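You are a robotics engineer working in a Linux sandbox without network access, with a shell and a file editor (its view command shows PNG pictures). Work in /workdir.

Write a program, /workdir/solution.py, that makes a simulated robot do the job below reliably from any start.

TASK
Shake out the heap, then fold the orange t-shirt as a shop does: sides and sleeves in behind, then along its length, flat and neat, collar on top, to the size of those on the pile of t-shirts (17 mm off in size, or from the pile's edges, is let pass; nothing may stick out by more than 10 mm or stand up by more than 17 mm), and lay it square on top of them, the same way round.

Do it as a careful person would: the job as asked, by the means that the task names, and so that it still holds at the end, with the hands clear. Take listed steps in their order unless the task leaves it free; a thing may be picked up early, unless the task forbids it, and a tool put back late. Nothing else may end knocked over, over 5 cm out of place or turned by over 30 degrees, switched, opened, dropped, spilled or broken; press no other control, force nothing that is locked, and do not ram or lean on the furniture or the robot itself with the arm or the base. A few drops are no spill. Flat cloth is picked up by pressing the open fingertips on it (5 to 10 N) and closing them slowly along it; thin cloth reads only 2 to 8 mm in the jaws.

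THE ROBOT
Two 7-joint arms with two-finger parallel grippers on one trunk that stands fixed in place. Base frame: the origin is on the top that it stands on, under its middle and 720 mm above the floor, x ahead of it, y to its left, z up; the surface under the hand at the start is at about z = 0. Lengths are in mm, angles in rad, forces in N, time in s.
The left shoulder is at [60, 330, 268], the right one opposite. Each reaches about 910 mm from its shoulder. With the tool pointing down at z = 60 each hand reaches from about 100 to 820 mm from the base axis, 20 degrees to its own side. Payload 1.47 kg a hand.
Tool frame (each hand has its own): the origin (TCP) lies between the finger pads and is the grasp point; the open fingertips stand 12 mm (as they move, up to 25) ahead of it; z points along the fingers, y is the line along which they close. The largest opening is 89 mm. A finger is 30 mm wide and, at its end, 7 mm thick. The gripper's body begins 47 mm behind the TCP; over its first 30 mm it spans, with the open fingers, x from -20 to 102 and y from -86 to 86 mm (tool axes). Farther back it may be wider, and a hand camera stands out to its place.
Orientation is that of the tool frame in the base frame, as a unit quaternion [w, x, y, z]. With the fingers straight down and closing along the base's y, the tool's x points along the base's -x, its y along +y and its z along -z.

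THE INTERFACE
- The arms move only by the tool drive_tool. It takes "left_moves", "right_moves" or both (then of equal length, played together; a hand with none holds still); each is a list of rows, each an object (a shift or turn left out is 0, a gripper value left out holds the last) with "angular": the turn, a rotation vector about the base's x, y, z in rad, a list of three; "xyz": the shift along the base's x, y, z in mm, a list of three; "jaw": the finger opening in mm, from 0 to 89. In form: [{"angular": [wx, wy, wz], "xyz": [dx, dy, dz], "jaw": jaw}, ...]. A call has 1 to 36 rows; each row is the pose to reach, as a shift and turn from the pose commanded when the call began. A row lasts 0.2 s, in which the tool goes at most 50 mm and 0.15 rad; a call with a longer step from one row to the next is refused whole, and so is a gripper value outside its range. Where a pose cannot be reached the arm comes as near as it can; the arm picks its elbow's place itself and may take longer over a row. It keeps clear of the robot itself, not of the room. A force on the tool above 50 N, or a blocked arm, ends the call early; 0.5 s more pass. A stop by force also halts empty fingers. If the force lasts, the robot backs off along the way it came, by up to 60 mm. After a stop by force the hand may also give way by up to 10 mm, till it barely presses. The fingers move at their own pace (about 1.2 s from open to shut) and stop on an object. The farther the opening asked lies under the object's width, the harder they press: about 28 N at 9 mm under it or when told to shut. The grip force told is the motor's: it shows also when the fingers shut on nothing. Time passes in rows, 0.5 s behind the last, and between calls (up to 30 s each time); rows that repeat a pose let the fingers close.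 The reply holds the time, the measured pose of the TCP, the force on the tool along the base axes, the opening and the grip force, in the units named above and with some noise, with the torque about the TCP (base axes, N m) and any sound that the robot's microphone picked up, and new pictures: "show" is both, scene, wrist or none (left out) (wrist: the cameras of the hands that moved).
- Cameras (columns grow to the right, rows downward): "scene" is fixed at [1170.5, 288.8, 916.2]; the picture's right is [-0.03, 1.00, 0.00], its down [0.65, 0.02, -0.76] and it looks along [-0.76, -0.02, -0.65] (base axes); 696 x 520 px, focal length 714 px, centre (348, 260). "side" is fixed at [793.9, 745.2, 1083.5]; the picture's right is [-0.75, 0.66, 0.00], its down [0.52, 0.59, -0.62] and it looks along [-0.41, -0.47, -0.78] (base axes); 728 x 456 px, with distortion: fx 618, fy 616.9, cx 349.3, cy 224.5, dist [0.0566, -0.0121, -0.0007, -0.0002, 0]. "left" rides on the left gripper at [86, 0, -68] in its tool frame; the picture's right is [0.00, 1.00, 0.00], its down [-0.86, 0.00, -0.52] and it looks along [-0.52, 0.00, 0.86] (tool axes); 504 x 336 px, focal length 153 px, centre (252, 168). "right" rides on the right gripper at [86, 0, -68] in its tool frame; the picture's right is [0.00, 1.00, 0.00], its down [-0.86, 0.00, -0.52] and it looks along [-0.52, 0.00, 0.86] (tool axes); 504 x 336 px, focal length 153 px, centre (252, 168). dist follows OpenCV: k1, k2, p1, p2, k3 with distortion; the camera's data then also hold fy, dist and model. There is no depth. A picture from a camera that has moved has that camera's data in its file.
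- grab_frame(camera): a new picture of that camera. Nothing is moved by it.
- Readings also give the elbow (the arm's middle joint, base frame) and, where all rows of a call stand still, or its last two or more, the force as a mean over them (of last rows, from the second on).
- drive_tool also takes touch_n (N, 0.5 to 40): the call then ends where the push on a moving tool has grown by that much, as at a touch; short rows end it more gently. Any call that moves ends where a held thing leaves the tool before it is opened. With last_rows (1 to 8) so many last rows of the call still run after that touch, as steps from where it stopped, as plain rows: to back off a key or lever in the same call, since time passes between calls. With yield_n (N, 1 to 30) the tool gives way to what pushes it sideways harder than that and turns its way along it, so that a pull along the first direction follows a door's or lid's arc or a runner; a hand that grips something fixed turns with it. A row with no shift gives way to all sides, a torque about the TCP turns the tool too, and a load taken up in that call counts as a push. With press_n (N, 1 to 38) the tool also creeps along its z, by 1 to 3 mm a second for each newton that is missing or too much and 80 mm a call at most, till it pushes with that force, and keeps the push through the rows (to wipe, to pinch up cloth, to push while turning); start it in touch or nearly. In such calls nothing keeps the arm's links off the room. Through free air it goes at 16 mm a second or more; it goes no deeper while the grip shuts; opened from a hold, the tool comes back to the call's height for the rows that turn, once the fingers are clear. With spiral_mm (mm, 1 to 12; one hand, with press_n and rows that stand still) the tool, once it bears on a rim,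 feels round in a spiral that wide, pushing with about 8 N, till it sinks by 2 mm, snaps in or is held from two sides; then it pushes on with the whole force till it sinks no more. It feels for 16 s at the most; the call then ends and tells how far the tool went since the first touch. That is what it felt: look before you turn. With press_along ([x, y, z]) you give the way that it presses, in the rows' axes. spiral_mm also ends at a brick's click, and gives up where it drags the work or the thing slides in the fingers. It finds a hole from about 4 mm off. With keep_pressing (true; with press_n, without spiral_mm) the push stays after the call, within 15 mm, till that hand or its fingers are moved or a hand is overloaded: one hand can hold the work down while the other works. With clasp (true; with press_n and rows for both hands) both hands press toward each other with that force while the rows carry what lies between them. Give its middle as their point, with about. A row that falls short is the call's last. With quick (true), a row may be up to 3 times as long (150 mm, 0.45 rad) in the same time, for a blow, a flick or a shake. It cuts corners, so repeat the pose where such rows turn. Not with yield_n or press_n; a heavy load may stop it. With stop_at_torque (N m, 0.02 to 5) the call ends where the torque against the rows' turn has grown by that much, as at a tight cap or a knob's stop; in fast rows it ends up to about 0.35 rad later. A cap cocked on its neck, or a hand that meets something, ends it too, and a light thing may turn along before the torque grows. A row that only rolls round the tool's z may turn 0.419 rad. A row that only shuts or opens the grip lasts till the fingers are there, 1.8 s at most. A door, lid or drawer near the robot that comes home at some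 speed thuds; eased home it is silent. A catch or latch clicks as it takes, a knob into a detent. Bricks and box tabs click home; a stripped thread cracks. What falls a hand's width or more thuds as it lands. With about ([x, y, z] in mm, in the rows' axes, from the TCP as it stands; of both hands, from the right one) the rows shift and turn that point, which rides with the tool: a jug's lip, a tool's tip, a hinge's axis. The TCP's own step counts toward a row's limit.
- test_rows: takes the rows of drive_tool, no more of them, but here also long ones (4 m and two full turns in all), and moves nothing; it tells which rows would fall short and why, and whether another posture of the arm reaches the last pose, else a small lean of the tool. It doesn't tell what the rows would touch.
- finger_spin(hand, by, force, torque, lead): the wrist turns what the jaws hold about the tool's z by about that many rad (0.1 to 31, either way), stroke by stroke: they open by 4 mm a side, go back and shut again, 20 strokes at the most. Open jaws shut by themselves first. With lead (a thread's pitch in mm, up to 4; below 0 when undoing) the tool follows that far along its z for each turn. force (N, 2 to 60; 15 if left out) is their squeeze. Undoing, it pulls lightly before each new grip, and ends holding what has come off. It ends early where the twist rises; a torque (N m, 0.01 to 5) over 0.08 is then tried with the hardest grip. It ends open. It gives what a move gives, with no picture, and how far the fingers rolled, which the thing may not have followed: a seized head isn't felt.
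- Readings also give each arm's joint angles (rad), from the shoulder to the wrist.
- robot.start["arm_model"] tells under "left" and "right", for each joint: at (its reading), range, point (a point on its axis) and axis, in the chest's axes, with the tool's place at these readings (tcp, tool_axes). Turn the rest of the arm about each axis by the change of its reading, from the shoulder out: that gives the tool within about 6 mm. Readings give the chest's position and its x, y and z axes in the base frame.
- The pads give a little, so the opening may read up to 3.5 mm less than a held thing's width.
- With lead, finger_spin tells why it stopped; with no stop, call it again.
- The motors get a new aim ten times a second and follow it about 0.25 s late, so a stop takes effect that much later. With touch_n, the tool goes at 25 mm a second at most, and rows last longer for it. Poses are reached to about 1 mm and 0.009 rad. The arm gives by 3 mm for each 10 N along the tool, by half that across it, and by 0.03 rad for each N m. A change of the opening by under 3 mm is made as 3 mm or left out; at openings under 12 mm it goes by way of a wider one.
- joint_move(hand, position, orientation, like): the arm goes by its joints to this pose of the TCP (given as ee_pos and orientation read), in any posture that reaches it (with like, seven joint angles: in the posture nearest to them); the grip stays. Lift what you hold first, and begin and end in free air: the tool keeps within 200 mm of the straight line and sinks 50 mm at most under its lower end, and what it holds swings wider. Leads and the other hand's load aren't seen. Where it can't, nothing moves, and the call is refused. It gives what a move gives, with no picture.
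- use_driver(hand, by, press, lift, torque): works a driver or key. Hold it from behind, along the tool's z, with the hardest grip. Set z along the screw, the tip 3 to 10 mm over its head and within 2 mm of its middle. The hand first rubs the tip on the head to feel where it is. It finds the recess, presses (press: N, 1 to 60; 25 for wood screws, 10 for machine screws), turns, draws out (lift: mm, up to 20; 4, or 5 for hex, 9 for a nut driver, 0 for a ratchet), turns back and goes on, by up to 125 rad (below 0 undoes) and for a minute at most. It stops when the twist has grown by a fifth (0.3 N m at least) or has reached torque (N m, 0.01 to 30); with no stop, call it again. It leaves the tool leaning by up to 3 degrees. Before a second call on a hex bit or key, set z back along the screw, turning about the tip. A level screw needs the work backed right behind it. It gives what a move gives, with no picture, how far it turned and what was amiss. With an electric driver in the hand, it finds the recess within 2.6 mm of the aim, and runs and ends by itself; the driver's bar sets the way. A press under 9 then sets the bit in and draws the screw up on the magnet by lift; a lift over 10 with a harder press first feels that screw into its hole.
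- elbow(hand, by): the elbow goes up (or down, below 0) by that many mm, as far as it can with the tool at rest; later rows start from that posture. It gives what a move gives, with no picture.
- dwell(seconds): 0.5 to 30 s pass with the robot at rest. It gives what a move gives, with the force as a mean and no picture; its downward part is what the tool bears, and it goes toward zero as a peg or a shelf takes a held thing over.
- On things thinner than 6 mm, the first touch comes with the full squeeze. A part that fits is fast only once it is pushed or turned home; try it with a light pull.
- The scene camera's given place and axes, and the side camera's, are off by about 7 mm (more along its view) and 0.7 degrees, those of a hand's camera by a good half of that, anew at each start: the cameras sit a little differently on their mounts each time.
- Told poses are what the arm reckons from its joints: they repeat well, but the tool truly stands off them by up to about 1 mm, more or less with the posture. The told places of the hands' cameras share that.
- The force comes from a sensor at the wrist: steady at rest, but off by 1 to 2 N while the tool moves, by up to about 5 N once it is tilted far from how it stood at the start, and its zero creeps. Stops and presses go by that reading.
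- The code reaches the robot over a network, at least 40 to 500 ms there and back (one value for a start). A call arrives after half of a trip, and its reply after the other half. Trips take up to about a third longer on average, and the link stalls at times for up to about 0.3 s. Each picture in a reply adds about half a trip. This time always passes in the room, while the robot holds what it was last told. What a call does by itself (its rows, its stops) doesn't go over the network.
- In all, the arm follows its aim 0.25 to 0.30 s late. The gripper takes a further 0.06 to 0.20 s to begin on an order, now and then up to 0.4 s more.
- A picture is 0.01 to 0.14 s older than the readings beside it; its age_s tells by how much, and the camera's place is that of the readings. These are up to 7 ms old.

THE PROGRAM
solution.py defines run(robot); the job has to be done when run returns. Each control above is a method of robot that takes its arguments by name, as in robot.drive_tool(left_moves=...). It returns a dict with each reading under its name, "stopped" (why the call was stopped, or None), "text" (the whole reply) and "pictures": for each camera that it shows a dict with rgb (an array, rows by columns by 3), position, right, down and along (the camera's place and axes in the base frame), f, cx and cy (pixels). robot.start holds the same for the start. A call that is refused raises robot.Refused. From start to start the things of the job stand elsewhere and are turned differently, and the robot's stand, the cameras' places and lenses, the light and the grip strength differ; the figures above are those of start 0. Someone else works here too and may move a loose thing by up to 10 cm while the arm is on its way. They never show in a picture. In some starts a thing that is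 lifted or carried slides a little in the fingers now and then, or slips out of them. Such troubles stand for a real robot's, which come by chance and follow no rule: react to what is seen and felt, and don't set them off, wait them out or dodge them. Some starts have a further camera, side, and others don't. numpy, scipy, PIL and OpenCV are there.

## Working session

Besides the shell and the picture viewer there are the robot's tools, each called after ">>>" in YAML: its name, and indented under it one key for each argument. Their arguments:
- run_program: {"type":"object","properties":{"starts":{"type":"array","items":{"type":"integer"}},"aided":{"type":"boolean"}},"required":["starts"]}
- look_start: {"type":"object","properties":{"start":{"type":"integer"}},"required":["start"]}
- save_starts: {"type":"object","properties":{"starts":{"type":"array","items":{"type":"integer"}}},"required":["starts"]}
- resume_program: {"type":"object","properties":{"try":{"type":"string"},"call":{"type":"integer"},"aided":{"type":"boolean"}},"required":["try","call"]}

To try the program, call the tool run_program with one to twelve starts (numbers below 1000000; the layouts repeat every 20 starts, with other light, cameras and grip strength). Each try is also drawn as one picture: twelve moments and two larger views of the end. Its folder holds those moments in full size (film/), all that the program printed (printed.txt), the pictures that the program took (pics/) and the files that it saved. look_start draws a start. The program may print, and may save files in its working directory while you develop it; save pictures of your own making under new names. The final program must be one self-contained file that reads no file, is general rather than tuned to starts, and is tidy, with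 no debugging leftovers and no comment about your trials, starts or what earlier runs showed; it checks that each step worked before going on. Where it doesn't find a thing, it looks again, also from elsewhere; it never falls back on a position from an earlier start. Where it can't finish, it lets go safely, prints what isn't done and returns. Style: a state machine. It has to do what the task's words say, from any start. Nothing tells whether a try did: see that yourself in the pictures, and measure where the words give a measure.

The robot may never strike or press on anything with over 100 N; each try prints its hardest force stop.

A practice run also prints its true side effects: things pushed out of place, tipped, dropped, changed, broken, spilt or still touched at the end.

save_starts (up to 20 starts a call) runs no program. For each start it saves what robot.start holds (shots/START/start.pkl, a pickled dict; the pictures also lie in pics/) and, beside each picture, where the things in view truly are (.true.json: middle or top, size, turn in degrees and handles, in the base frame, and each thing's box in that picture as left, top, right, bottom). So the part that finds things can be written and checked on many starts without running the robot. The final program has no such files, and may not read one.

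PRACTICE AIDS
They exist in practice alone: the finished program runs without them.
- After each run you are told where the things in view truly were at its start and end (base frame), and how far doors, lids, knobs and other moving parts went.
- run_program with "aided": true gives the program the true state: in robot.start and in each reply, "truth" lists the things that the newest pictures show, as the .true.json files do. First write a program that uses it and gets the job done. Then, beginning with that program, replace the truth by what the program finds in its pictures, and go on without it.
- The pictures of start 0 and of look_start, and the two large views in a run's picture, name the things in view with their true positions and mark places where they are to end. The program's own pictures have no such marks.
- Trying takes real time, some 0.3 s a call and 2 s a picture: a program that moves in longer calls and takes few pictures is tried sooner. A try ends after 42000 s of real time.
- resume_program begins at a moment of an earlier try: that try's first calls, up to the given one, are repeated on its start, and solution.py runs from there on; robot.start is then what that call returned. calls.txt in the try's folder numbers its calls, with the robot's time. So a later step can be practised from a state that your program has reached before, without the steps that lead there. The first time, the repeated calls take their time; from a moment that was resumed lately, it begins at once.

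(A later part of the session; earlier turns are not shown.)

```bash
cd /workdir; cat src/c_plan.py src/e_move.py
```

```text
# ---------------------------------------------------------------- planning of hand paths
# A track is an array of keys, each [x, y of the fingertips, height of their lowest corner, heading of the closing
# line, lean of the fingers along that line and across it, 1 where the hand may lean any way, opening of the jaws].

TIP = 25.0               # from the TCP to the half-shut fingertips
FINGER_WIDTH, FINGER_THICKNESS = 30.0, 7.0
MOST_PITCH = 0.55
FURNITURE_TOP = 325.0    # the arms stay above this wherever the floor is not seen beside the table
SAFE = 0.0               # margins are in mm beyond the clearance that is asked for
COMFORT, AMPLE = 14.0, 25.0
TIGHTEST = -8.0          # the least margin with which a path is still taken; the balls are then just apart
# how far a hand may be turned, leant and pitched away from its track, to gain room
TAKING_PLAY, CARRYING_PLAY, DROPPING_PLAY = (0.5, 0.0, 0.5), (0.7, 0.8, 0.6), (0.5, 0.35, 0.5)


def other_hand(hand):
    return HANDS[1 - HANDS.index(hand)]


def worth(margin):
    """Clearance is worth having up to a point, and lacking it costs dearly."""
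    return np.where(margin < SAFE, 3 * margin - 10 - 100 * (margin < TIGHTEST), 0.6 * np.minimum(margin, AMPLE))


def key(xy, z, closing, lean=0.0, pitch=0.0, free=0.0, opening=0.0):
    xy = np.asarray(xy, float)
    return np.stack(np.broadcast_arrays(xy[..., 0], xy[..., 1], z, closing, lean, pitch, free, opening), -1).astype(float)


def track(*keys):
    return np.stack(np.broadcast_arrays(*keys), -2)


def raised(keys, by):
    return keys + by * np.eye(8)[2]


def opened(keys, opening):
    return keys + (opening - keys[..., 7:]) * np.eye(8)[7]


def turned(keys, by):
    """The same fingertip path and lean with the hand turned about the upright."""
    by = np.asarray(by)[..., None]
    keys = keys + by * np.eye(8)[3]
    keys[..., 4:6] = keys[..., 4:6] * np.cos(by) - left_of(keys[..., 4:6]) * np.sin(by)
    return keys


def subdivide(keys, counts):
    parts = [keys[..., i, None, :] + (keys[..., i + 1, None, :] - keys[..., i, None, :])
             * (np.arange(1, n + 1) / n)[:, None] for i, n in enumerate(counts) if n]
    return np.concatenate([keys[..., :1, :]] + parts, -2)


def steps_between(keys, mm=80.0, rad=0.35):
    """Into how many steps each leg is cut for checking; legs that hardly move are left out."""
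    change = np.diff(keys, axis=-2)
    need = np.maximum(length(change[..., :3]) / mm, length(change[..., 3:6]) / rad)
    return np.ceil(need.max(tuple(range(need.ndim - 1))) - 0.15).astype(int)


def corner_drop(turns, opening):
    """How far the lowest corner of the fingertips lies under their middle."""
    return np.abs(turns[..., 2, 0]) * FINGER_WIDTH / 2 + np.abs(turns[..., 2, 1]) * (opening / 2 + FINGER_THICKNESS)


def tool_poses(arm, keys):
    """TCP positions and orientations for keys, leaning as far as the arm's reach asks for."""
    offset = keys[..., :2] - arm.shoulder[:2]
    radial, closing = unit(offset), direction(keys[..., 3])
    across = left_of(closing)
    wished = keys[..., 4:5] * closing + keys[..., 5:6] * across
    leans = np.linspace(-0.9, 1.2, 43)
    out = length(offset)[..., None] - 272 * np.sin(leans) - 76 * np.cos(leans)
    up = keys[..., 2:3] + 272 * np.cos(leans) - 76 * np.sin(leans) - arm.shoulder[2]
    span = np.hypot(out, up)
    extra = leans - (wished * radial).sum(-1, keepdims=True)
    strain = np.maximum(np.maximum(span - 615, 195 - span), np.maximum(130 - out, 0)) + 25 * np.abs(extra)
    weight = np.exp(strain.min(-1, keepdims=True) - strain)
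    need = (weight * extra).sum(-1) / weight.sum(-1)
    share = (radial * across).sum(-1)
    pitch = np.clip(need * share / np.maximum(share ** 2, 0.3), -MOST_PITCH - keys[..., 5], MOST_PITCH - keys[..., 5])
    free = keys[..., 6:7]
    lean = wished + (1 - free) * pitch[..., None] * across + free * need[..., None] * radial
    upright = np.stack([at_height(across, 0), at_height(closing, 0), np.broadcast_to(-UP, keys[..., :3].shape)], -1)
    turns = rotation_matrices(at_height(-left_of(lean), 0)) @ upright
    return keys[..., :3] - TIP * turns[..., 2] + corner_drop(turns, keys[..., 7])[..., None] * UP, turns


def leaning_apart(tracks):
    """Hands that work close together point at each other a little, which keeps the wrists apart."""
    tracks = [t.copy() for t in tracks]
    for own, other in itertools.permutations(tracks, 2):
        toward = other[..., :2] - own[..., :2]
        lean = np.clip((200 - length(toward)) / 300, 0, 0.25)
        own[..., 5] += lean * (unit(toward) * left_of(direction(own[..., 3]))).sum(-1)
    return tracks


@dataclass
class Plan:
    """The track of each hand that works, and the postures in which both arms begin."""
    keys: dict
    starts: dict
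    margin: float
    cost: float

    @property
    def score(self):
        return worth(self.margin) - self.cost

    @property
    def promise(self):
        """The score to be hoped for once the hands have been leant out of the way."""
        return min(self.margin, AMPLE) / 2 + 2 * min(self.margin + 50, 0) - self.cost


class Planner:
    """Rates paths by their clearance from the room, the pile and the robot itself."""

    def __init__(self, start):
        self.arms = {hand: Arm(start, hand) for hand in HANDS}
        self.post = np.array([c for c, _ in POST_BALLS], float), np.array([r for _, r in POST_BALLS], float)
        self.room = None
        self.pile = None
        self.rests = {hand: self._rest_postures(hand) for hand in HANDS}

    def clearance(self, hand, q):
        """The margins of each posture, one for each kind of obstacle, and the arm's balls."""
        arm = self.arms[hand]
        balls = arm.balls(q)
        moving = arm.ball_link >= 2
        centres, radii, finger = balls[..., moving, :], arm.radii[moving], arm.is_finger[moving]
        bottom = centres[..., 2] - radii
        gaps = [arm.joint_room(q) - 6, arm.self_gap(balls) - 15, ball_gap(centres, radii, *self.post) - 12,
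                np.where(finger, np.inf, 2 * bottom - 4).min(-1)]
        if self.room is not None:
            beside, above = self.room.furniture_distance(centres), centres[..., 2] - FURNITURE_TOP
            gap = np.hypot(np.maximum(beside, 0), np.maximum(above, 0)) + np.minimum(np.maximum(beside, above), 0)
            gaps.append((gap - radii - np.where(arm.ball_link[moving] > 2, 10, -15)).min(-1))
        if self.pile is not None:
            gap = np.maximum(self.pile.distance(centres) - radii, bottom - self.pile.top)
            gaps.append(np.where(finger, 4 * gap + 40, 2 * gap - 4).min(-1))
        return np.stack(gaps, -1), balls

    def between_arms(self, balls):
        return ball_gap(balls["left"], self.arms["left"].radii, balls["right"], self.arms["right"].radii) - 10

    def rate(self, hand, keys, counts):
        """Margins (by path, step and kind), first postures and balls for a batch of one hand's tracks."""
        postures, miss = self.arms[hand].follow(*tool_poses(self.arms[hand], subdivide(keys, counts)))
        margins, balls = self.clearance(hand, postures)
        return np.concatenate([margins, AMPLE + 5 - 10 * miss[..., None]], -1), postures[:, 0], balls

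    def options(self, tracks, turns=(0.0, np.pi), orders=None):
        """All plans for each of a batch of jobs; tracks holds one or two arrays (jobs by keys by 8).

        The hands may swap tracks, and each may be turned by any of turns.
        """
        tracks, jobs = leaning_apart(tracks), len(tracks[0])
        counts = steps_between(np.array(tracks))
        variants = [np.concatenate([turned(t, turn) for turn in turns]) for t in tracks]
        found = [[] for _ in range(jobs)]
        for hands in orders or itertools.permutations(HANDS, len(tracks)):
            rated = {hand: (keys, *self.rate(hand, keys, counts)) for hand, keys in zip(hands, variants)}
            for choice in itertools.product(range(len(turns)), repeat=len(hands)):
                keys, margins, starts, balls = ({hand: rated[hand][part][c * jobs:(c + 1) * jobs] for hand, c in zip(hands, choice)}
                                                for part in range(4))
                cost = sum(0.5 * np.abs(starts[hand][:, 6]) + 12 * abs(wrap(turns[c], np.pi)) for hand, c in zip(hands, choice))
                if len(hands) == 2:
                    gap = self.between_arms(balls).min(-1)
                else:
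                    idle = other_hand(hands[0])
                    gaps = self.between_arms({**balls, idle: self.arms[idle].balls(self.rests[idle])[:, None, None]}).min(-1)
                    rest = np.argmax(np.minimum(gaps, 2 * AMPLE), 0)
                    gap, starts[idle] = gaps[rest, np.arange(jobs)], self.rests[idle][rest]
                margin = np.min([gap] + [m.min((1, 2)) for m in margins.values()], 0)
                for job in range(jobs):
                    found[job].append(Plan({hand: k[job] for hand, k in keys.items()},
                                           {hand: q[job] for hand, q in starts.items()}, margin[job], cost[job]))
        return found

    def promises(self, tracks, **freedom):
        """For each of a batch of jobs, what its best plan promises."""
        return np.array([max(plan.promise for plan in plans) for first in range(0, len(tracks[0]), 18)
                         for plans in self.options([t[first:first + 18] for t in tracks], **freedom)])

    def ease(self, plan):
        """Turns and leans the hands, key by key, as little as gives their tracks room."""
        hands, keys = list(plan.keys), np.array(list(plan.keys.values()))
        last = keys.shape[1] - 7
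        phase = np.clip(np.arange(keys.shape[1]) - 3, 0, last)
        spread = np.array([TAKING_PLAY] + [CARRYING_PLAY] * (last - 1) + [DROPPING_PLAY])
        counts = steps_between(keys)
        counts[3:-3] = np.maximum(counts[3:-3], 3)
        resting = {hand: self.arms[hand].balls(q) for hand, q in plan.starts.items()}

        def try_out(xs):
            change = (np.tanh(xs).reshape(len(xs), len(hands), -1, 3) * spread)[:, :, phase]
            eased = turned(keys, change[..., 0])
            eased[..., 4:6] += change[..., 1:]
            rated = [self.rate(hand, eased[:, i], counts) for i, hand in enumerate(hands)]
            gaps = self.between_arms({**resting, **{hand: r[2] for hand, r in zip(hands, rated)}})
            margins = np.concatenate([gaps] + [r[0].reshape(len(xs), -1) for r in rated], 1)
            lack = np.maximum(COMFORT - margins, 0)
            return np.concatenate([lack * (1 + np.minimum(lack, 30) / 10), 6 * xs], 1), eased

        def slopes(x):
            misses = try_out(x + 0.05 * np.eye(len(x) + 1, len(x)))[0]
            return (misses[:-1] - misses[-1]).T / 0.05

        x = least_squares(lambda x: try_out(x[None])[0][0], np.zeros(len(hands) * spread.size), slopes, max_nfev=12, ftol=0.02).x
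        return self.checked(replace(plan, keys=dict(zip(hands, try_out(x[None])[1][0])), cost=plan.cost + np.tanh(x) @ np.tanh(x)))

    def checked(self, plan):
        """The plan with its margin found in small steps."""
        counts = steps_between(np.array(list(plan.keys.values())), 30.0, 0.13)
        balls, starts, margins = {hand: self.arms[hand].balls(q) for hand, q in plan.starts.items()}, dict(plan.starts), []
        for hand, keys in plan.keys.items():
            own, (starts[hand],), balls[hand] = self.rate(hand, keys[None], counts)
            margins.append(own.min())
        return Plan(plan.keys, starts, min(self.between_arms(balls).min(), *margins), plan.cost)

    def best_plan(self, jobs, costs=0.0, tries=4, **freedom):
        """The best plan for any of several jobs, each a list of tracks; and that job's number."""
        plans = []
        options = self.options([np.array(role) for role in zip(*jobs)], **freedom)
        for number, cost in enumerate(np.broadcast_to(costs, len(jobs))):
            plans += [(replace(plan, cost=plan.cost + cost), number) for plan in options[number]]
        plan, number = max(plans, key=lambda entry: entry[0].score)
        best = self.checked(plan), number
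        for plan, number in sorted(plans, key=lambda entry: -entry[0].promise)[:tries]:
            if best[0].score < worth(COMFORT) - plan.cost - 6:
                best = max(best, (self.ease(plan), number), key=lambda entry: entry[0].score)
        return best

    def posture(self, hand, keys):
        return self.arms[hand].posture(*tool_poses(self.arms[hand], keys))[0]

    def lookout(self, hand, radius=380, inward=0.2, z=440, turn=0.3, pitch=0.4):
        """A high pose from which the hand's camera overlooks the table."""
        shoulder = self.arms[hand].shoulder[:2]
        side = -np.sign(shoulder[1])
        return key(shoulder + radius * direction(side * inward), z, side * (inward + turn) - np.pi / 2, pitch=pitch, free=1)

    def _rest_postures(self, hand):
        return self.posture(hand, np.array([self.lookout(hand), self.lookout(hand, 380, -0.45, 450, 0.9, 0.3),
                                            self.lookout(hand, 270, -0.1, 560, 0.3, 0.2), self.lookout(hand, 420, -1.1, 480, 0.9, 0.3)]))

    def route(self, now, goals):
        """Legs (hand, posture) that take the arms, one at a time, to their goals; and the route's margin."""
        known = {}

        def leg_margin(hand, start, end, other):
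            name = hand, start.tobytes(), end.tobytes(), other.tobytes()
            if name not in known:
                postures = np.linspace(start, end, 14)
                margins, balls = self.clearance(hand, postures)
                heights = self.arms[hand].pose(postures)[0][:, 2]
                gaps = self.between_arms({hand: balls, other_hand(hand): self.arms[other_hand(hand)].balls(other)})
                margins = np.minimum(margins.min(-1), gaps)
                known[name] = min(margins.min() - min(margins[0], 0), heights.min() - min(*heights[[0, -1]], 170) + 35)
            return known[name]

        best = -np.inf, None, None
        for detours in sorted(itertools.product(range(5), repeat=2), key=np.count_nonzero):
            for first, then in itertools.product(itertools.permutations(HANDS), repeat=2):
                steps = [(hand, self.rests[hand][i - 1]) for hand, i in zip(first, detours) if i]
                state, legs, margin = dict(now), [], AMPLE
                for hand, end in steps + [(hand, goals[hand]) for hand in then]:
                    if np.abs(end - state[hand]).max() > 0.03:
                        margin = min(margin, leg_margin(hand, state[hand], end, state[other_hand(hand)]))
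                        state[hand] = end
                        legs.append((hand, end))
                best = max(best, (worth(margin) - 4 * len(legs), margin, legs), key=lambda route: route[0])
            if best[1] > AMPLE / 2:
                break
        return best[2], best[1]


# ---------------------------------------------------------------- moving

FAST, STEADY, SLOW = 48.0, 32.0, 16.0     # mm in a row
WIDE = 89.0
PRESS = 7.0
HOVER = 130.0
CAMERA_PLACE = np.array([86.0, 0.0, -68.0])                          # of a hand's camera, in the tool frame
CAMERA_AXES = np.array([[0, 1, 0], [-0.86, 0, -0.52], [-0.52, 0, 0.86]])    # its right, down and along


class Hands:
    """The two hands: their readings, paths of rows, and travel through free air."""

    def __init__(self, robot, planner):
        self.robot, self.planner, self.reading = robot, planner, dict(robot.start)
        self.force_zero = {hand: np.zeros(3) for hand in HANDS}

    def joints(self, hand):
        return np.array(self.reading[hand + "_joint angles"], float)

    def width(self, hand):
        return float(self.reading[hand + "_width"])

    def force(self, hand):
        return np.array(self.reading[hand + "_wrist_force"], float) - self.force_zero[hand]

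    def pose(self, hand):
        """The pose that the hand is told to hold: where it presses, a little below where it is."""
        w, x, y, z = self.reading[hand + "_orientation"]
        give = max(self.force(hand)[2] - 1.0, 0.0) / 2.2
        return np.array(self.reading[hand + "_ee_pos"], float) - give * UP, Rotation.from_quat([x, y, z, w]).as_matrix()

    def fingertips(self, hand):
        position, turn = self.pose(hand)
        return position + TIP * turn[:, 2] - corner_drop(turn, self.width(hand)) * UP

    def drive(self, rows, **options):
        """One call of rows; returns why it was stopped, if it was."""
        try:
            reply = self.robot.drive_tool(**{hand + "_moves": moves for hand, moves in rows.items()}, **options)
        except self.robot.Refused as refusal:
            raise Setback(f"a move was refused ({refusal})")
        self.reading.update(reply)
        return reply["stopped"]

    def set_jaws(self, opening, hands=HANDS):
        hands = [hand for hand in hands if abs(self.width(hand) - opening) > 3.5]
        if hands:
            self.drive({hand: [{"jaw": float(opening)}] for hand in hands})

    def _leg(self, hand, start, end, count):
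        """Poses from the key start, or from where the hand is, to the key end."""
        arm = self.planner.arms[hand]
        if start is not None:
            return tool_poses(arm, np.linspace(start, end, count + 1))
        (position, turn), (last_position, last_turn) = self.pose(hand), tool_poses(arm, end)
        shares = np.linspace(0, 1, count + 1)[:, None]
        return (position + shares * (last_position - position),
                rotation_matrices(shares * rotation_vectors(last_turn @ turn.T)) @ turn)

    def follow(self, keys, paces, **options):
        """Takes the hands through their keys, each at its pace; returns why it was stopped."""
        rows, most_turn = {hand: [] for hand in keys}, 0.4 if options.get("quick") else 0.135
        for i, pace in enumerate(np.broadcast_to(paces, len(next(iter(keys.values()))))):
            for count in range(1, 200):
                legs = {hand: self._leg(hand, k[i - 1] if i else None, k[i], count) for hand, k in keys.items()}
                if all(length(np.diff(p, axis=0)).max() <= pace
                       and length(rotation_vectors(r[1:] @ np.swapaxes(r[:-1], 1, 2))).max() <= most_turn for p, r in legs.values()):
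                    break
            for hand, (positions, turns) in legs.items():
                rows[hand] += [(position, turn, keys[hand][i, 7]) for position, turn in zip(positions[1:], turns[1:])]
        origins = {hand: self.pose(hand) for hand in keys}
        for first in range(0, len(rows[next(iter(keys))]), 36):
            call = {hand: [] for hand in keys}
            for hand, (origin, facing) in list(origins.items()):
                for position, turn, jaw in rows[hand][first:first + 36]:
                    call[hand].append({"xyz": (position - origin).tolist(), "jaw": float(jaw),
                                       "angular": rotation_vectors(turn @ facing.T).tolist()})
                    origins[hand] = position, turn
            stopped = self.drive(call, **options)
            if stopped:
                return stopped
        return None

    def falls_short(self, keys):
        """Asks the robot whether it could follow these tracks from where it is; its objection, if it has one."""
        tracks = np.array(list(keys.values()))
        counts = np.maximum(steps_between(tracks, 110.0, 0.5), 1)
        rows = {}
        for hand, own in zip(keys, subdivide(tracks, counts)[:, 1:37]):
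            origin, facing = self.pose(hand)
            rows[hand + "_moves"] = [{"xyz": (position - origin).tolist(), "angular": rotation_vectors(turn @ facing.T).tolist(),
                                      "jaw": float(jaw)} for position, turn, jaw in zip(*tool_poses(self.planner.arms[hand], own), own[:, 7])]
        try:
            text = self.robot.test_rows(**rows)["text"]
        except self.robot.Refused:
            return None
        return text if "would fall short" in text else None

    def shake(self, swing, times, hands=HANDS):
        rows = [{"xyz": [float(v) for v in swing]}, {"xyz": [0.0, 0.0, 0.0]}] * times
        return self.drive({hand: rows for hand in hands}, quick=True)

    def press(self, hands):
        """Presses the open fingertips on the cloth."""
        for least in (4.5, 4.5, 4.5, 3.0, 2.5):
            light = [hand for hand in hands if not least < self.force(hand)[2] < 12]
            if not light:
                return
            self.drive({hand: [{}] * 3 for hand in light}, press_n=PRESS, press_along=[0.0, 0.0, -1.0])
        raise Setback("the fingertips find nothing to press on")

    def rise(self, height):
        """Takes hands that are lower than this straight up."""
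        lifts = {hand: height - self.fingertips(hand)[2] for hand in HANDS if self.fingertips(hand)[2] < height - 15}
        if lifts:
            shares = np.linspace(0, 1, int(max(lifts.values()) / FAST) + 2)[1:]
            self.drive({hand: [{"xyz": [0.0, 0.0, float(lift * share)]} for share in shares] for hand, lift in lifts.items()})

    def way_to(self, goals):
        return self.planner.route({hand: self.joints(hand) for hand in HANDS}, goals)

    def travel(self, goals):
        """Takes the empty hands through free air to these postures."""
        legs, margin = self.way_to(goals)
        if margin < TIGHTEST:
            raise Setback("the arms have no clear way")
        for hand, posture in legs:
            self._joint_move(hand, posture)
        self.force_zero = {hand: np.array(self.reading[hand + "_wrist_force"], float) for hand in HANDS}

    def _joint_move(self, hand, posture, splits=2):
        (position,), (turn,) = self.planner.arms[hand].pose(posture[None])
        x, y, z, w = Rotation.from_matrix(turn).as_quat()
        try:
            reply = self.robot.joint_move(hand=hand, position=position.tolist(), like=posture.tolist(),
                                          orientation=[float(v) for v in (w, x, y, z)])
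        except self.robot.Refused as refusal:
            if not splits:
                raise Setback(f"the {hand} arm can't get there ({refusal})")
            self._joint_move(hand, (self.joints(hand) + posture) / 2, splits - 1)
            return self._joint_move(hand, posture, splits - 1)
        self.reading.update(reply)
        if reply["stopped"] or length(self.pose(hand)[0] - position) > 15:
            raise Setback(f"the {hand} arm did not arrive ({reply['stopped']})")


class Eyes:
    """Takes pictures from suitable places and keeps what is known of the room."""

    def __init__(self, robot, hands, planner):
        self.robot, self.hands, self.planner = robot, hands, planner
        self.room = self.looking = None

    def snap(self, hand):
        view = View(self.robot.grab_frame(camera=hand)["pictures"][hand])
        if self.room is not None:
            self.room.add(hand, view)
        return view

    def survey(self):
        """Looks all round from above; learns the room and returns the views."""
        self.hands.rise(400)
        self.hands.set_jaws(WIDE)
        views, self.room = [], None
        for turn, pitch in ((-1.4, 0.0), (1.3, 0.15), (-0.5, 0.55), (0.3, 0.4)):
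            self.hands.travel({hand: self.planner.posture(hand, self.planner.lookout(hand, turn=turn, pitch=pitch)[None])[0]
                               for hand in HANDS})
            views += [(hand, self.snap(hand)) for hand in HANDS]
        self.room = self.planner.room = Room(views)
        return [view for _, view in views[::-1]]

    def look(self, centre, size):
        """Views of a spot: first from straight above it, then from where the other hand waits."""
        height, back = np.clip(0.75 * size + 150, 300, 520), max(0.5 * size - 130, 0) + 25
        facings, pitches, backs = (part.ravel() for part in np.meshgrid(np.arange(8) * np.pi / 4, (0.55, 0.25), (back, back + 130)))
        keys = key(centre - backs[:, None] * direction(facings), height - 124, facings - np.pi / 2, pitch=pitches, free=1)
        rim = at_height(centre + (0.55 * size + 20) * direction(np.arange(12) * np.pi / 6), 0)

        def merit(plan):
            (hand,) = plan.keys
            (position,), (turn,) = self.planner.arms[hand].pose(plan.starts[hand][None])
            camera = position + turn @ CAMERA_PLACE
            right, down, along = CAMERA_AXES @ turn.T @ (rim - camera).T
            cut_off = np.max([np.abs(right) - 1.5 * along, -down - along, down - 0.3 * along], 0).clip(0).max()
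            return (worth(plan.margin) - 0.5 * cut_off - 0.1 * length(camera[:2] - centre)
                    - 3 * np.abs(plan.starts[hand][[2, 4, 6]]).sum())

        plans = [plan for options in self.planner.options([keys[:, None]], turns=(0.0,)) for plan in options]
        plan = self.reachable(sorted((plan for plan in plans if plan.margin >= TIGHTEST), key=merit, reverse=True)[:8])
        self.hands.travel(plan.starts)
        self.hands.set_jaws(WIDE)
        (hand,) = plan.keys
        self.looking = hand
        return [self.snap(hand), self.snap(other_hand(hand))]

    def sidestep(self, hand, mm=90.0):
        """One more view of the same, from a little to that side on which there is most room."""
        arm, (position, turn) = self.planner.arms[hand], self.hands.pose(hand)
        shifts = at_height(mm * direction(heading(turn[:, 1]) + np.array([0, 1, 0.25, 0.75, -0.25, -0.75]) * np.pi), 0)
        postures, miss = arm.step(np.tile(self.hands.joints(hand), (len(shifts), 1)), position + shifts, turn, 6)
        margins, balls = self.planner.clearance(hand, postures)
        idle = other_hand(hand)
        gaps = self.planner.between_arms({hand: balls, idle: self.planner.arms[idle].balls(self.hands.joints(idle))})
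        best = np.argmax(np.min([margins.min(-1), gaps, COMFORT - 10 * np.floor(miss)], 0))
        self.hands.drive({hand: [{"xyz": (shifts[best] * share).tolist()} for share in (0.5, 1, 1, 1)]})
        return self.snap(hand)

    def reachable(self, plans):
        for plan in plans:
            if self.hands.way_to(plan.starts)[1] >= TIGHTEST:
                return plan
        raise Setback("no hand gets above the spot to look at")
```

```bash
cd /workdir; cat src/g_paths.py src/h_job.py
```

```text
# ---------------------------------------------------------------- paths for handling cloth
# Every track begins with the four keys that take an edge and ends with the four that let it go.

GIVE = 3.2               # how far below a surface the hand aims so as to press on it
FOLD_ALLOWANCE = 6.0     # the cloth that the rounding of a fold takes up
TIPS_HANG, TIPS_SPAN = 300.0, 390.0    # of a shirt that is held by its sleeves
SHAKE_HEIGHT = 520.0
DRAGS = (0.0, 70.0, 140.0, 200.0)
SHOULDER_GRIPS = (150.0, 128.0)
HEM_SHORT = 16.0         # the hem is laid this far short of the neck's points, level with the shoulders


@dataclass(frozen=True)
class Pinch:
    """How an edge is taken or let go. The jaws meet at depth inside it; the open hand comes down with its
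    middle at start and first slides on by tuck. With a lean, the outer finger is the lower one."""
    opening: float
    start: float
    depth: float
    height: float
    lean: float = 0.0
    tuck: float = 0.0

    def keys(self, edge, inward, base=0.0, free=0.0):
        down, slid, shut = (key(edge + inside * direction(inward), base + self.height - GIVE, inward, self.lean, 0.0, free, opening)
                            for inside, opening in ((self.start, self.opening), (self.start + self.tuck, self.opening), (self.depth, 0)))
        return [key(down[..., :2], base + HOVER, inward, self.lean / 2, 0.0, 1.0, self.opening), down, slid, shut]

    def release_keys(self, edge, inward, closing, base):
        """The keys in reverse, with the hand facing the way that is nearest to closing."""
        half_turns = np.pi * np.round((closing - inward) / np.pi)
        return [turned(keys, half_turns) for keys in self.keys(edge, inward, base + GIVE, free=1)[::-1]]


TAKE_TIP = Pinch(44, 28, 28, 4)
TAKE_EDGE = Pinch(36, 8, 24, 2.5)
TAKE_CUFF = Pinch(30, 4, 17, 2.5)
TAKE_STRIP = Pinch(42, 10, 28, 1, 0.1)
TAKE_PACKET = Pinch(50, 12, 30, 0, 0.25)
DROP_TIP = Pinch(36, 0, 0, PILE_TOP + 18)
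DROP_EDGE = Pinch(28, 6, 24, 0, 0.45, 6)
DROP_CUFF = Pinch(26, -1, 17, 0, 0.45, 6)
DROP_STRIP = Pinch(30, 8, 28, 0, 0.45, 6)
DROP_PACKET = Pinch(40, 0, 30, 0, 0.45, 20)


def fold_track(take, drop, edge, line, base, drawn=None, over=0.0):
    """An edge is taken, drawn out to where it would lie if all were flat, and folded over about a point of the line."""
    inward, drawn = heading(line - edge), edge if drawn is None else drawn
    ahead, flap = direction(inward), length(line - drawn)[..., None]
    height = 0.9 * (flap[..., 0] + over - take.depth) + 5
    return track(*take.keys(edge, inward), key(drawn + take.depth * ahead, 12 + length(drawn - edge) / 7, inward),
                 key(line + over * ahead, height, inward, free=np.clip(height / 150, 0, 1)),
                 *drop.release_keys(line + (flap - FOLD_ALLOWANCE) * ahead, inward + np.pi, inward, base))


def hang_tracks(take, drop, edges, inwards, toward, goals, trailing, hang, lead, base=0.0, way=0):
    """Lifts cloth by one grip, or by two (the left hand's first), till it hangs, and lays it down again so that
    it trails from the goals. One hand lays it the other side up, and turns by way whole turns more than it must."""
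    if len(edges) == 2:
        before, after = (wrap(heading(pair[0] - pair[1]) - np.pi / 2) for pair in (edges, goals))
        turn = after - before
    else:
        turn = wrap(trailing + np.pi - inwards[0]) + 2 * np.pi * way
    taken = [take.keys(edge, inward) for edge, inward in zip(edges, inwards)]
    lifted = [keys[-1][..., :2] + 0.5 * hang * direction(toward) for keys in taken]
    run_up = [goal + (hang + drop.depth + lead) * direction(trailing) for goal in goals]
    middle = (np.mean(lifted, 0) + np.mean(run_up, 0) + np.mean(goals, 0)) / 3
    tracks = []
    for keys, inward, goal, up, begin in zip(taken, inwards, goals, lifted, run_up):
        first, last = up - np.mean(lifted, 0), begin - np.mean(run_up, 0)
        midway = (length(first) + length(last))[..., None] / 2 * direction(heading(first) + turn / 2)
        tracks.append(track(*keys, key(up, 0.75 * hang, inward, free=1),
                            key(middle + midway, base + 1.1 * hang + 50, inward + turn / 2, free=1),
                            key(begin, base + hang + 5, inward + turn, free=1),
                            *drop.release_keys(goal, trailing, inward + turn, base)))
    return tracks


def tips_tracks(tips, inwards, place, span=TIPS_SPAN):
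    """From two tips of the heap to a lay that leaves the hem at the place's origin."""
    goals = place.world([TIPS_HANG, span / 2]), place.world([TIPS_HANG, -span / 2])
    swap = goals[0][..., 1:] < goals[1][..., 1:]
    goals = np.where(swap, goals[1], goals[0]), np.where(swap, goals[0], goals[1])
    tracks = hang_tracks(TAKE_TIP, DROP_TIP, tips, inwards, heading(place.origin - np.mean(tips, 0)), goals,
                         place.angle + np.pi, TIPS_HANG, 20)
    for keys in tracks:
        keys[..., 4, :3] = keys[..., 3, :3] + 220 * UP
        keys[..., 5, 2] = SHAKE_HEIGHT
        keys[..., 7:, 3:7] = keys[..., 6:7, 3:7]
    return tracks


def hem_tracks(grips, inward, place, sides):
    """From the hem's corners (the left hand's first) to a lay with these on the given sides of the place."""
    half = length(grips[0] - grips[1]) / 2
    return hang_tracks(TAKE_EDGE, DROP_EDGE, grips, (inward, inward), inward,
                       [place.world([0, side * half]) for side in sides], place.angle, BODY_LENGTH - TAKE_EDGE.depth, 20)


def shoulder_tracks(body, shoulders, back=230.0, height=260.0, drag=12.0):
    """Lifts the shirt by these points of its shoulders, so that the sleeves fall open, and lays it down again."""
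    inward = body.angle + np.pi
    return [track(*TAKE_EDGE.keys(body.world([a, b]), inward), key(body.world([a - TAKE_EDGE.depth - back, b]), height, inward, free=1),
                  *DROP_EDGE.release_keys(body.world([a + drag, b]), inward, inward, 0)) for a, b in shoulders]


def flap_tracks(body, edge, cuff, line, base=6.0):
    """Folds a point of a side edge and the end of the sleeve over the line; all are given in the body's frame."""
    return [fold_track(take, drop, body.world(point), body.world([point[0], line]), height)
            for take, drop, point, height in ((TAKE_EDGE, DROP_EDGE, edge, 6.0), (TAKE_CUFF, DROP_CUFF, cuff, base))]


def hem_over_tracks(strip, hems, reach, drag):
    """Folds the two points of the hem, given in the strip's frame, up to the shoulders."""
    return [fold_track(TAKE_STRIP, DROP_STRIP, strip.world([a, b]), strip.world([(a + reach - HEM_SHORT + FOLD_ALLOWANCE) / 2 - drag, b]),
                       14, strip.world([a - drag, b])) for a, b in hems]


def stack_jobs(packet, pile, grips, inward):
    """The ways to turn the packet over onto the pile by these grips, which are given in its frame."""
    jobs = []
    for order, way in ([(grips, 0), (grips[::-1], 0)] if len(grips) == 2 else [(grips, way) for way in (0, -1, 1)]):
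        jobs.append(hang_tracks(TAKE_PACKET, DROP_PACKET, [packet.world(grip) for grip in order], [packet.angle + inward] * len(order),
                                packet.angle + inward, [pile.world(np.multiply(grip, [1, -1])) for grip in order],
                                pile.angle + inward, packet.size[0] - TAKE_PACKET.depth, 10, PILE_TOP, way))
    return jobs


def packet_grips(size, end=-1):
    """Where the packet is taken at its front (1) or back (-1) end, in its frame, and the way in from there."""
    return [[end * size[0] / 2, side * (size[1] / 2 - 28)] for side in SIDES], np.pi * (end > 0)


class Places:
    """Rates the places on the table where the shirt might lie, as frames at the middle of its hem."""

    def __init__(self, planner):
        self.planner, self.folding = planner, None
        x, y, angle = np.meshgrid(np.arange(160, 560, 15.0), np.arange(-330, 331, 15.0), np.radians(np.arange(0, 360, 6.0)))
        self.all = Frame(np.stack([x.ravel(), y.ravel()], 1), angle.ravel())

    def _intrusions(self, places, points):
        """How far these points of the shirt lie on the pile, beyond the table, and against the robot."""
        feet = [(arm.shoulder[:2], 66) for arm in self.planner.arms.values()] + [(np.array([5.0, 0.0]), 50)]
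        ahead, left, worst = places.ahead, places.left, -np.inf
        for a, b in points:
            at = places.origin + a * ahead + b * left
            robot = np.max([radius - length(at - centre) for centre, radius in feet], 0)
            worst = np.maximum(worst, [-self.planner.pile.distance(at), self.planner.room.table.distance(at), robot])
        return worst

    def _shortlist(self, reach, parts, count):
        """The places at which the parts (points, room that they need, weights) lie best; and what they cost."""
        places = Frame(self.all.origin - reach / 2 * self.all.ahead, self.all.angle)
        cost = sum(np.array(weights) @ np.maximum(self._intrusions(places, points) + room, 0) for points, room, weights in parts)
        chosen, crowded = [], cost.copy()
        for _ in range(count):
            chosen.append(np.argmin(crowded))
            apart = np.hypot(length(self.all.origin - self.all.origin[chosen[-1]]), 200 * wrap(places.angle - places.angle[chosen[-1]]))
            crowded += 25 * np.exp(-(apart / 40) ** 2) + 1e3 * (apart == 0)
        return Frame(places.origin[chosen], places.angle[chosen]), cost[chosen]

    def _choose(self, places, batches, turns):
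        """The best place and its plan, from batches of (tracks for all places, their costs)."""
        jobs = [job for tracks, _ in batches for job in zip(*tracks)]
        costs = np.concatenate([cost for _, cost in batches])
        rough = np.concatenate([self.planner.promises(tracks, orders=[HANDS], turns=turns) for tracks, _ in batches])
        few = np.argsort(costs - rough)[:6]
        plan, best = self.planner.best_plan([jobs[i] for i in few], costs[few], orders=[HANDS], turns=turns)
        place = few[best] % len(places.angle)
        return Frame(places.origin[place], places.angle[place]), plan

    def plan_shaking(self, tips, inwards):
        """The right hand rather takes the tip that lies more to the right and, of two in line, the farther one."""
        places, costs = self.for_shaking()
        batches = [(tips_tracks(tips[::order], inwards[::order], places), costs - 15 * order * unit(tips[0] - tips[1]) @ direction(1.8))
                   for order in (1, -1)]
        return self._choose(places, batches, np.array([0, 1, 0.5, -0.5]) * np.pi)

    def plan_spreading(self, grips, inward, face_up):
        """Lays the shirt face down at a place for folding; grips are the hem's left and right corners."""
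        self.folding = self.folding or self.for_folding()
        places, costs = self.folding
        sides = np.array(SIDES) * (-1 if face_up else 1)
        return self._choose(places, [(hem_tracks(grips[::order], inward, places, sides[::order]), costs) for order in (1, -1)], (0.0, np.pi))

    def for_shaking(self):
        """Places at which the shirt can trail from its sleeves and be taken up by its hem."""
        half = BODY_WIDTH / 2
        places, cost = self._shortlist(TIPS_HANG, [
            (grid([-25, 30, 60], [-half - 10, -80, 0, 80, half + 10]), 15, (1, 1, 1)),
            (grid(np.linspace(60, TIPS_HANG, 5), np.linspace(-half, half, 7)), 0, (0.7, 0.3, 3)),
            (grid([TIPS_HANG], [-TIPS_SPAN / 2, TIPS_SPAN / 2]), 10, (0.3, 0.3, 3))], 60)
        taking = [track(*TAKE_EDGE.keys(places.world([20, side * (half - 20)]), places.angle)) for side in SIDES]
        return places, cost - self.planner.promises(taking)

    def for_folding(self):
        """Places at which the shirt can be laid out, folded and taken to the pile."""
        half, line, along = BODY_WIDTH / 2, FOLDED_WIDTH / 2, np.linspace(0, BODY_LENGTH, 12)
        flap_grips = np.array([[50, half], SLEEVE_TIP])
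        places, cost = self._shortlist(BODY_LENGTH, [
            (grid(along, [-line, -30, 30, line]), 8, (1, 1, 1)),
            (grid(0.95 * along, [-half, half]), 0, (0.25, 0.25, 1)),
            (np.vstack([flap_grips, flap_grips * [1, -1]]), 12, (1, 1, 1)),
            (grid([300, 360, 420], [-225, 225]), 0, (0.15, 0.15, 0.2))], 70)
        scores = [self.planner.promises(flap_tracks(places, *flap_grips * [1, side], side * line)) for side in SIDES]
        scores.append(self.planner.promises(shoulder_tracks(places, [[400, side * np.mean(SHOULDER_GRIPS)] for side in SIDES])))
        scores.append(np.max([self.length_scores(places, BODY_LENGTH, drag) for drag in DRAGS], 0))
        return places, cost - np.minimum(scores, 8).sum(0)

    def length_scores(self, strips, reach, drag):
        """How well strips at these places are drawn back by drag, folded along their length and stacked."""
        size = np.array([(reach + HEM_SHORT) / 2, FOLDED_WIDTH])
        packet = Box(strips.world([reach - drag - size[0] / 2, 0]), strips.angle, size)
        hems = [[0.0, side * (FOLDED_WIDTH / 2 - 20)] for side in SIDES]
        stacking = np.max([self.planner.promises(job, orders=[HANDS])
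                           for job in stack_jobs(packet, self.planner.pile, *packet_grips(size))], 0)
        beside = grid(np.array([0, 80, 160]) - drag, [-FOLDED_WIDTH / 2, FOLDED_WIDTH / 2])
        return (np.minimum(self.planner.promises(hem_over_tracks(strips, hems, reach, drag)), stacking) - 0.03 * drag
                - np.array([1, 0.3, 1]) @ np.maximum(self._intrusions(strips, beside), 0))

# ---------------------------------------------------------------- handling cloth

HOLDING = 0.6            # the least opening that means cloth in the jaws


class Handling:
    """Carries out planned tracks: takes the cloth, carries it and lets it go."""

    def __init__(self, hands, eyes):
        self.hands, self.eyes = hands, eyes
        self.keys = {}

    def holds(self):
        return all(HOLDING < self.hands.width(hand) < 34 for hand in self.keys)

    def _go(self, pick, paces, **options):
        return self.hands.follow({hand: np.array(pick(keys)) for hand, keys in self.keys.items()}, paces, **options)

    def take(self, plan, patch):
        """Presses the fingertips on the cloth, closes them along it and lifts it a little."""
        if plan.margin < TIGHTEST:
            raise Setback("the hands have no room to take the shirt there")
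        self.keys = {hand: keys.copy() for hand, keys in plan.keys.items()}
        self.hands.travel(plan.starts)
        if any(has_moved(patch, self.eyes.snap(hand)) for hand in self.keys):
            raise Setback("the shirt has been moved")
        if self._go(lambda k: [raised(k[1], 22), raised(k[1], 8), k[1]], (STEADY, 8, 4)):
            raise Setback("a hand met something on its way down")
        self.hands.press(self.keys)
        for hand, keys in self.keys.items():
            keys[1:4, 2] += self.hands.fingertips(hand)[2] - keys[1, 2]

        def closing(k):
            steps = np.linspace(k[2], k[3], 5)
            steps[1:4, 7] = np.maximum(steps[1:4, 7], 13)
            return [*steps, k[3], k[3], raised(k[3], 4), raised(k[3], 22)]

        self._go(closing, 10)
        if not self.holds():
            self._go(lambda k: [raised(k[3], GIVE), raised(k[2], GIVE), raised(k[1], GIVE), k[0]], (10, 4, 8, STEADY))
            raise Setback("the fingers did not catch the cloth")

    def carry(self, first, last, paces):
        """Goes through these keys of the track; tells whether the cloth is still in every hand."""
        while first <= last:
            stopped = self._go(lambda k: k[first:last + 1], np.atleast_1d(paces)[first - last - 1:])
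            if not stopped:
                break
            if "left the tool" not in stopped:
                raise Setback(f"a hand was stopped ({stopped})")
            hand, keys = next(iter(self.keys.items()))
            here, legs = self.hands.fingertips(hand), keys[first - 1:last + 1, :3]
            first += int(np.argmin(length(legs[:-1] - here) + length(legs[1:] - here) - length(np.diff(legs, axis=0))))
        return self.holds()

    def spread(self, index, slack=10.0, most=420.0):
        """Draws the hands apart till the cloth between them is taut, and keeps that span for the rest of the track."""
        def set_span(span):
            left, right = (self.keys[hand][index:, :2] for hand in HANDS)
            apart = unit(left - right) * (span - length(left[0] - right[0])) / 2
            left += apart
            right -= apart

        set_span(most)
        self._go(lambda k: [k[index]], 5, touch_n=3)
        span = length(self.hands.fingertips("left") - self.hands.fingertips("right")) - slack
        set_span(span)
        self._go(lambda k: [k[index]], STEADY)
        return span

    def release(self):
        held = self.holds()
        self._go(lambda k: [k[-3], k[-3], k[-2], raised(k[-2], 30), k[-1]], (3, FAST, 12, 15, FAST))
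        self.keys = {}
        if not held:
            raise Setback("the shirt slipped from the fingers")

    def let_go(self):
        """Lowers whatever the hands still hold, opens them and takes them up."""
        holding = [hand for hand in self.keys if HOLDING < self.hands.width(hand) < 34]
        self.keys = {}
        if holding:
            drops = {hand: max(self.hands.fingertips(hand)[2] - PILE_TOP - 30, 0) for hand in holding}
            shares = np.linspace(0, 1, int(max(drops.values()) / FAST) + 2)[1:]
            self.hands.drive({hand: [{"xyz": [0.0, 0.0, -float(drop * share)]} for share in shares] for hand, drop in drops.items()})
            self.hands.set_jaws(50, holding)
        self.hands.rise(HOVER + 30)


# ---------------------------------------------------------------- the job

class Job:
    """The state machine. Each state looks, acts on what it sees, and names the next state."""

    def __init__(self, robot):
        self.planner = Planner(robot.start)
        self.hands = Hands(robot, self.planner)
        self.eyes = Eyes(robot, self.hands, self.planner)
        self.cloth = Handling(self.hands, self.eyes)
        self.places = Places(self.planner)
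        self.pile = self.patch = self.hem = self.body = self.laid = None
        self.shakes = self.lifts = 0
        self.folded = []

    def run(self):
        state, setbacks = "survey", 0
        while state != "done":
            try:
                state = getattr(self, state)()
            except Setback as setback:
                print(f"{state}: {setback}")
                self.cloth.let_go()
                setbacks += 1
                if setbacks > 5:
                    return
                state = {"shake_out": "inspect", "spread": "inspect", "open_sleeves": "inspect"}.get(state, state)
        self.hands.travel({hand: self.planner.rests[hand][0] for hand in HANDS})

    def look_at_pile(self, near):
        for _ in range(2):
            pile = find_pile(self.eyes.look(near, 240)[0], near)
            if pile is not None and length(pile.origin - near) < 40:
                self.pile = pile
                self.planner.pile = Box(pile.origin, pile.angle, pile.size + 20, PILE_TOP)
                return
            near = near if pile is None else pile.origin
        raise Setback("the pile is not to be seen")

    def look_at_shirt(self, centre=None, size=None, z=3.0):
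        """Looks from straight above, and once more if the shirt is not where it was expected."""
        for _ in range(3):
            if centre is None:
                low, high = self.patch.outline.min(0), self.patch.outline.max(0)
                centre, size = (low + high) / 2, (high - low).max()
            patch = find_shirt(self.eyes.look(centre, size), self.eyes.room.table, self.pile, centre, z=z)
            if patch is None:
                raise Setback("the shirt is not to be seen")
            self.patch = patch
            if length(patch.outline - centre).max() < 0.75 * size + 60:
                break
            centre = None
        return self.patch

    def survey(self):
        views = self.eyes.survey()
        chart = Chart([400, 0], 600, 5.0)
        pixels = [view.project(at_height(chart.points, PILE_TOP)) for view in views]
        yellow = sum(view.sample(view.yellow, p) for view, p in zip(views, pixels))
        top = chart.blob(chart.opened((yellow > 1.5) & (self.eyes.room.table.distance(chart.points) < 0), 25))
        if top is None:
            raise Setback("the pile is not to be seen")
        self.look_at_pile(top.centre)
        self.patch = find_shirt(views, self.eyes.room.table, self.pile, [400, 0], 600, step=3.0)
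        if self.patch is None:
            raise Setback("the shirt is not to be seen")
        self.expected = None, None
        return "inspect"

    def inspect(self):
        patch = self.look_at_shirt(*self.expected)
        self.expected = None, None
        hems = find_hems(patch)
        if self.laid is not None:
            hems = [hem for hem in hems if abs(wrap(hem[1].angle - self.laid.angle)) < 0.4] or [(0, self.laid)]
        if not hems or not self.shakes:
            return "shake_out"
        self.hem = hems[0][1]
        if self.laid is None:
            return "spread"
        self.body, self.laid = fit_body(patch, self.hem), None
        if patch.print_area > 800 or not body_lies_open(self.body):
            return "spread"
        if not sleeves_lie_open(patch, self.body) and self.lifts < 2:
            return "open_sleeves"
        self.folded = []
        return "fold_sides"

    def shake_out(self):
        tips = tip_pairs(self.patch)[0]
        place, plan = self.places.plan_shaking(tips, np.array([way_in(self.patch, tip) for tip in tips]))
        self.cloth.take(plan, self.patch)
        self.expected = place.world([TIPS_HANG / 2, 0]), 450
        self.shake_and_lay(max(length(tips[0] - tips[1]) - 56, 290), 3)
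        self.shakes += 1
        return "inspect"

    def shake_and_lay(self, span, times):
        left, right = (self.cloth.keys[hand][5:, :2] for hand in HANDS)
        apart = unit(left - right) * (span - length(left - right))[:, None] / 2
        left += apart
        right -= apart
        if self.cloth.carry(4, 5, FAST):
            self.cloth.spread(5)
            self.hands.shake([0, 0, -100], times)
        self.cloth.carry(6, 7, (FAST, STEADY))
        self.cloth.release()

    def spread(self):
        grips = hem_grips(self.patch, self.hem)
        place, plan = self.places.plan_spreading(grips, self.hem.angle, self.patch.print_area > 800)
        self.cloth.take(plan, self.patch)
        self.expected = place.world([BODY_LENGTH / 2, 0]), 480
        self.shake_and_lay(length(grips[0] - grips[1]) - 10, 2)
        self.laid, self.lifts = place, 0
        return "inspect"

    def open_sleeves(self):
        self.lifts += 1
        jobs = [shoulder_tracks(self.body, end_points(self.patch, self.body, np.array(SIDES) * grip, 1)) for grip in SHOULDER_GRIPS]
        self.cloth.take(self.planner.best_plan(jobs, 6 * np.arange(len(jobs)))[0], self.patch)
        self.expected, self.laid = (self.body.world([BODY_LENGTH / 2, 0]), 480), self.body
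        self.cloth.carry(4, 5, (FAST, STEADY))
        self.cloth.release()
        return "inspect"

    def fold_sides(self):
        if self.folded:
            patch = self.look_at_shirt(self.body.world([BODY_LENGTH / 2, 0]), 440, z=5.0)
            self.body = fit_strip(patch, self.body, self.folded)
        todo = [side for side in SIDES if side not in self.folded]
        if not todo:
            return "fold_length"
        side = min(todo, key=lambda s: self.pile.distance(self.body.world([BODY_LENGTH / 2, s * BODY_WIDTH / 2])))
        stations = np.arange(34, 120, 4.0)
        inside = self.eyes.room.table.distance(self.body.world(grid(stations, [side * BODY_WIDTH / 2]))) < -16
        station = stations[np.argmax(inside)]
        edge = np.array([station, np.nanmedian(self.patch.extent(self.body, station + np.array([-8, 0, 8]), 1, side))])
        self.fold(flap_tracks(self.body, edge, sleeve_end(self.patch, self.body, side), side * FOLDED_WIDTH / 2, 6 + 6 * len(self.folded)))
        self.folded.append(side)
        return "fold_sides"

    def fold(self, tracks):
        self.cloth.take(self.planner.best_plan([tracks])[0], self.patch)
        self.cloth.carry(4, 6, min(STEADY, length(tracks[-1][6, :2] - tracks[-1][4, :2]) / 9))
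        self.cloth.release()

    def fold_length(self):
        strip = self.body
        hems = strip.local(hem_grips(self.patch, strip, 24))
        batch = Frame(strip.origin[None], np.array([strip.angle]))
        drag = max(DRAGS, key=lambda d: self.places.length_scores(batch, strip.reach, d)[0])
        self.fold(hem_over_tracks(strip, hems, strip.reach, drag))
        self.body = Body(strip.world([strip.reach / 2 - drag, 0]), strip.angle, strip.width, strip.reach / 2)
        return "stack"

    def stack(self):
        self.look_at_pile(self.pile.origin)
        patch = self.look_at_shirt(self.body.world([self.body.reach / 2, 0]), 240, z=10.0)
        packet = square_up(patch, self.body.angle)
        jobs = stack_jobs(packet, self.pile, *packet_grips(packet.size))
        self.cloth.take(self.planner.best_plan(jobs, orders=[HANDS])[0], patch)
        self.cloth.carry(4, 7, (STEADY, STEADY, STEADY, 22))
        self.cloth.release()
        return "check"

    def check(self):
        self.look_at_shirt(self.pile.origin, 240, z=PILE_TOP + 10)
        return "done"


def run(robot):
    Job(robot).run()
```

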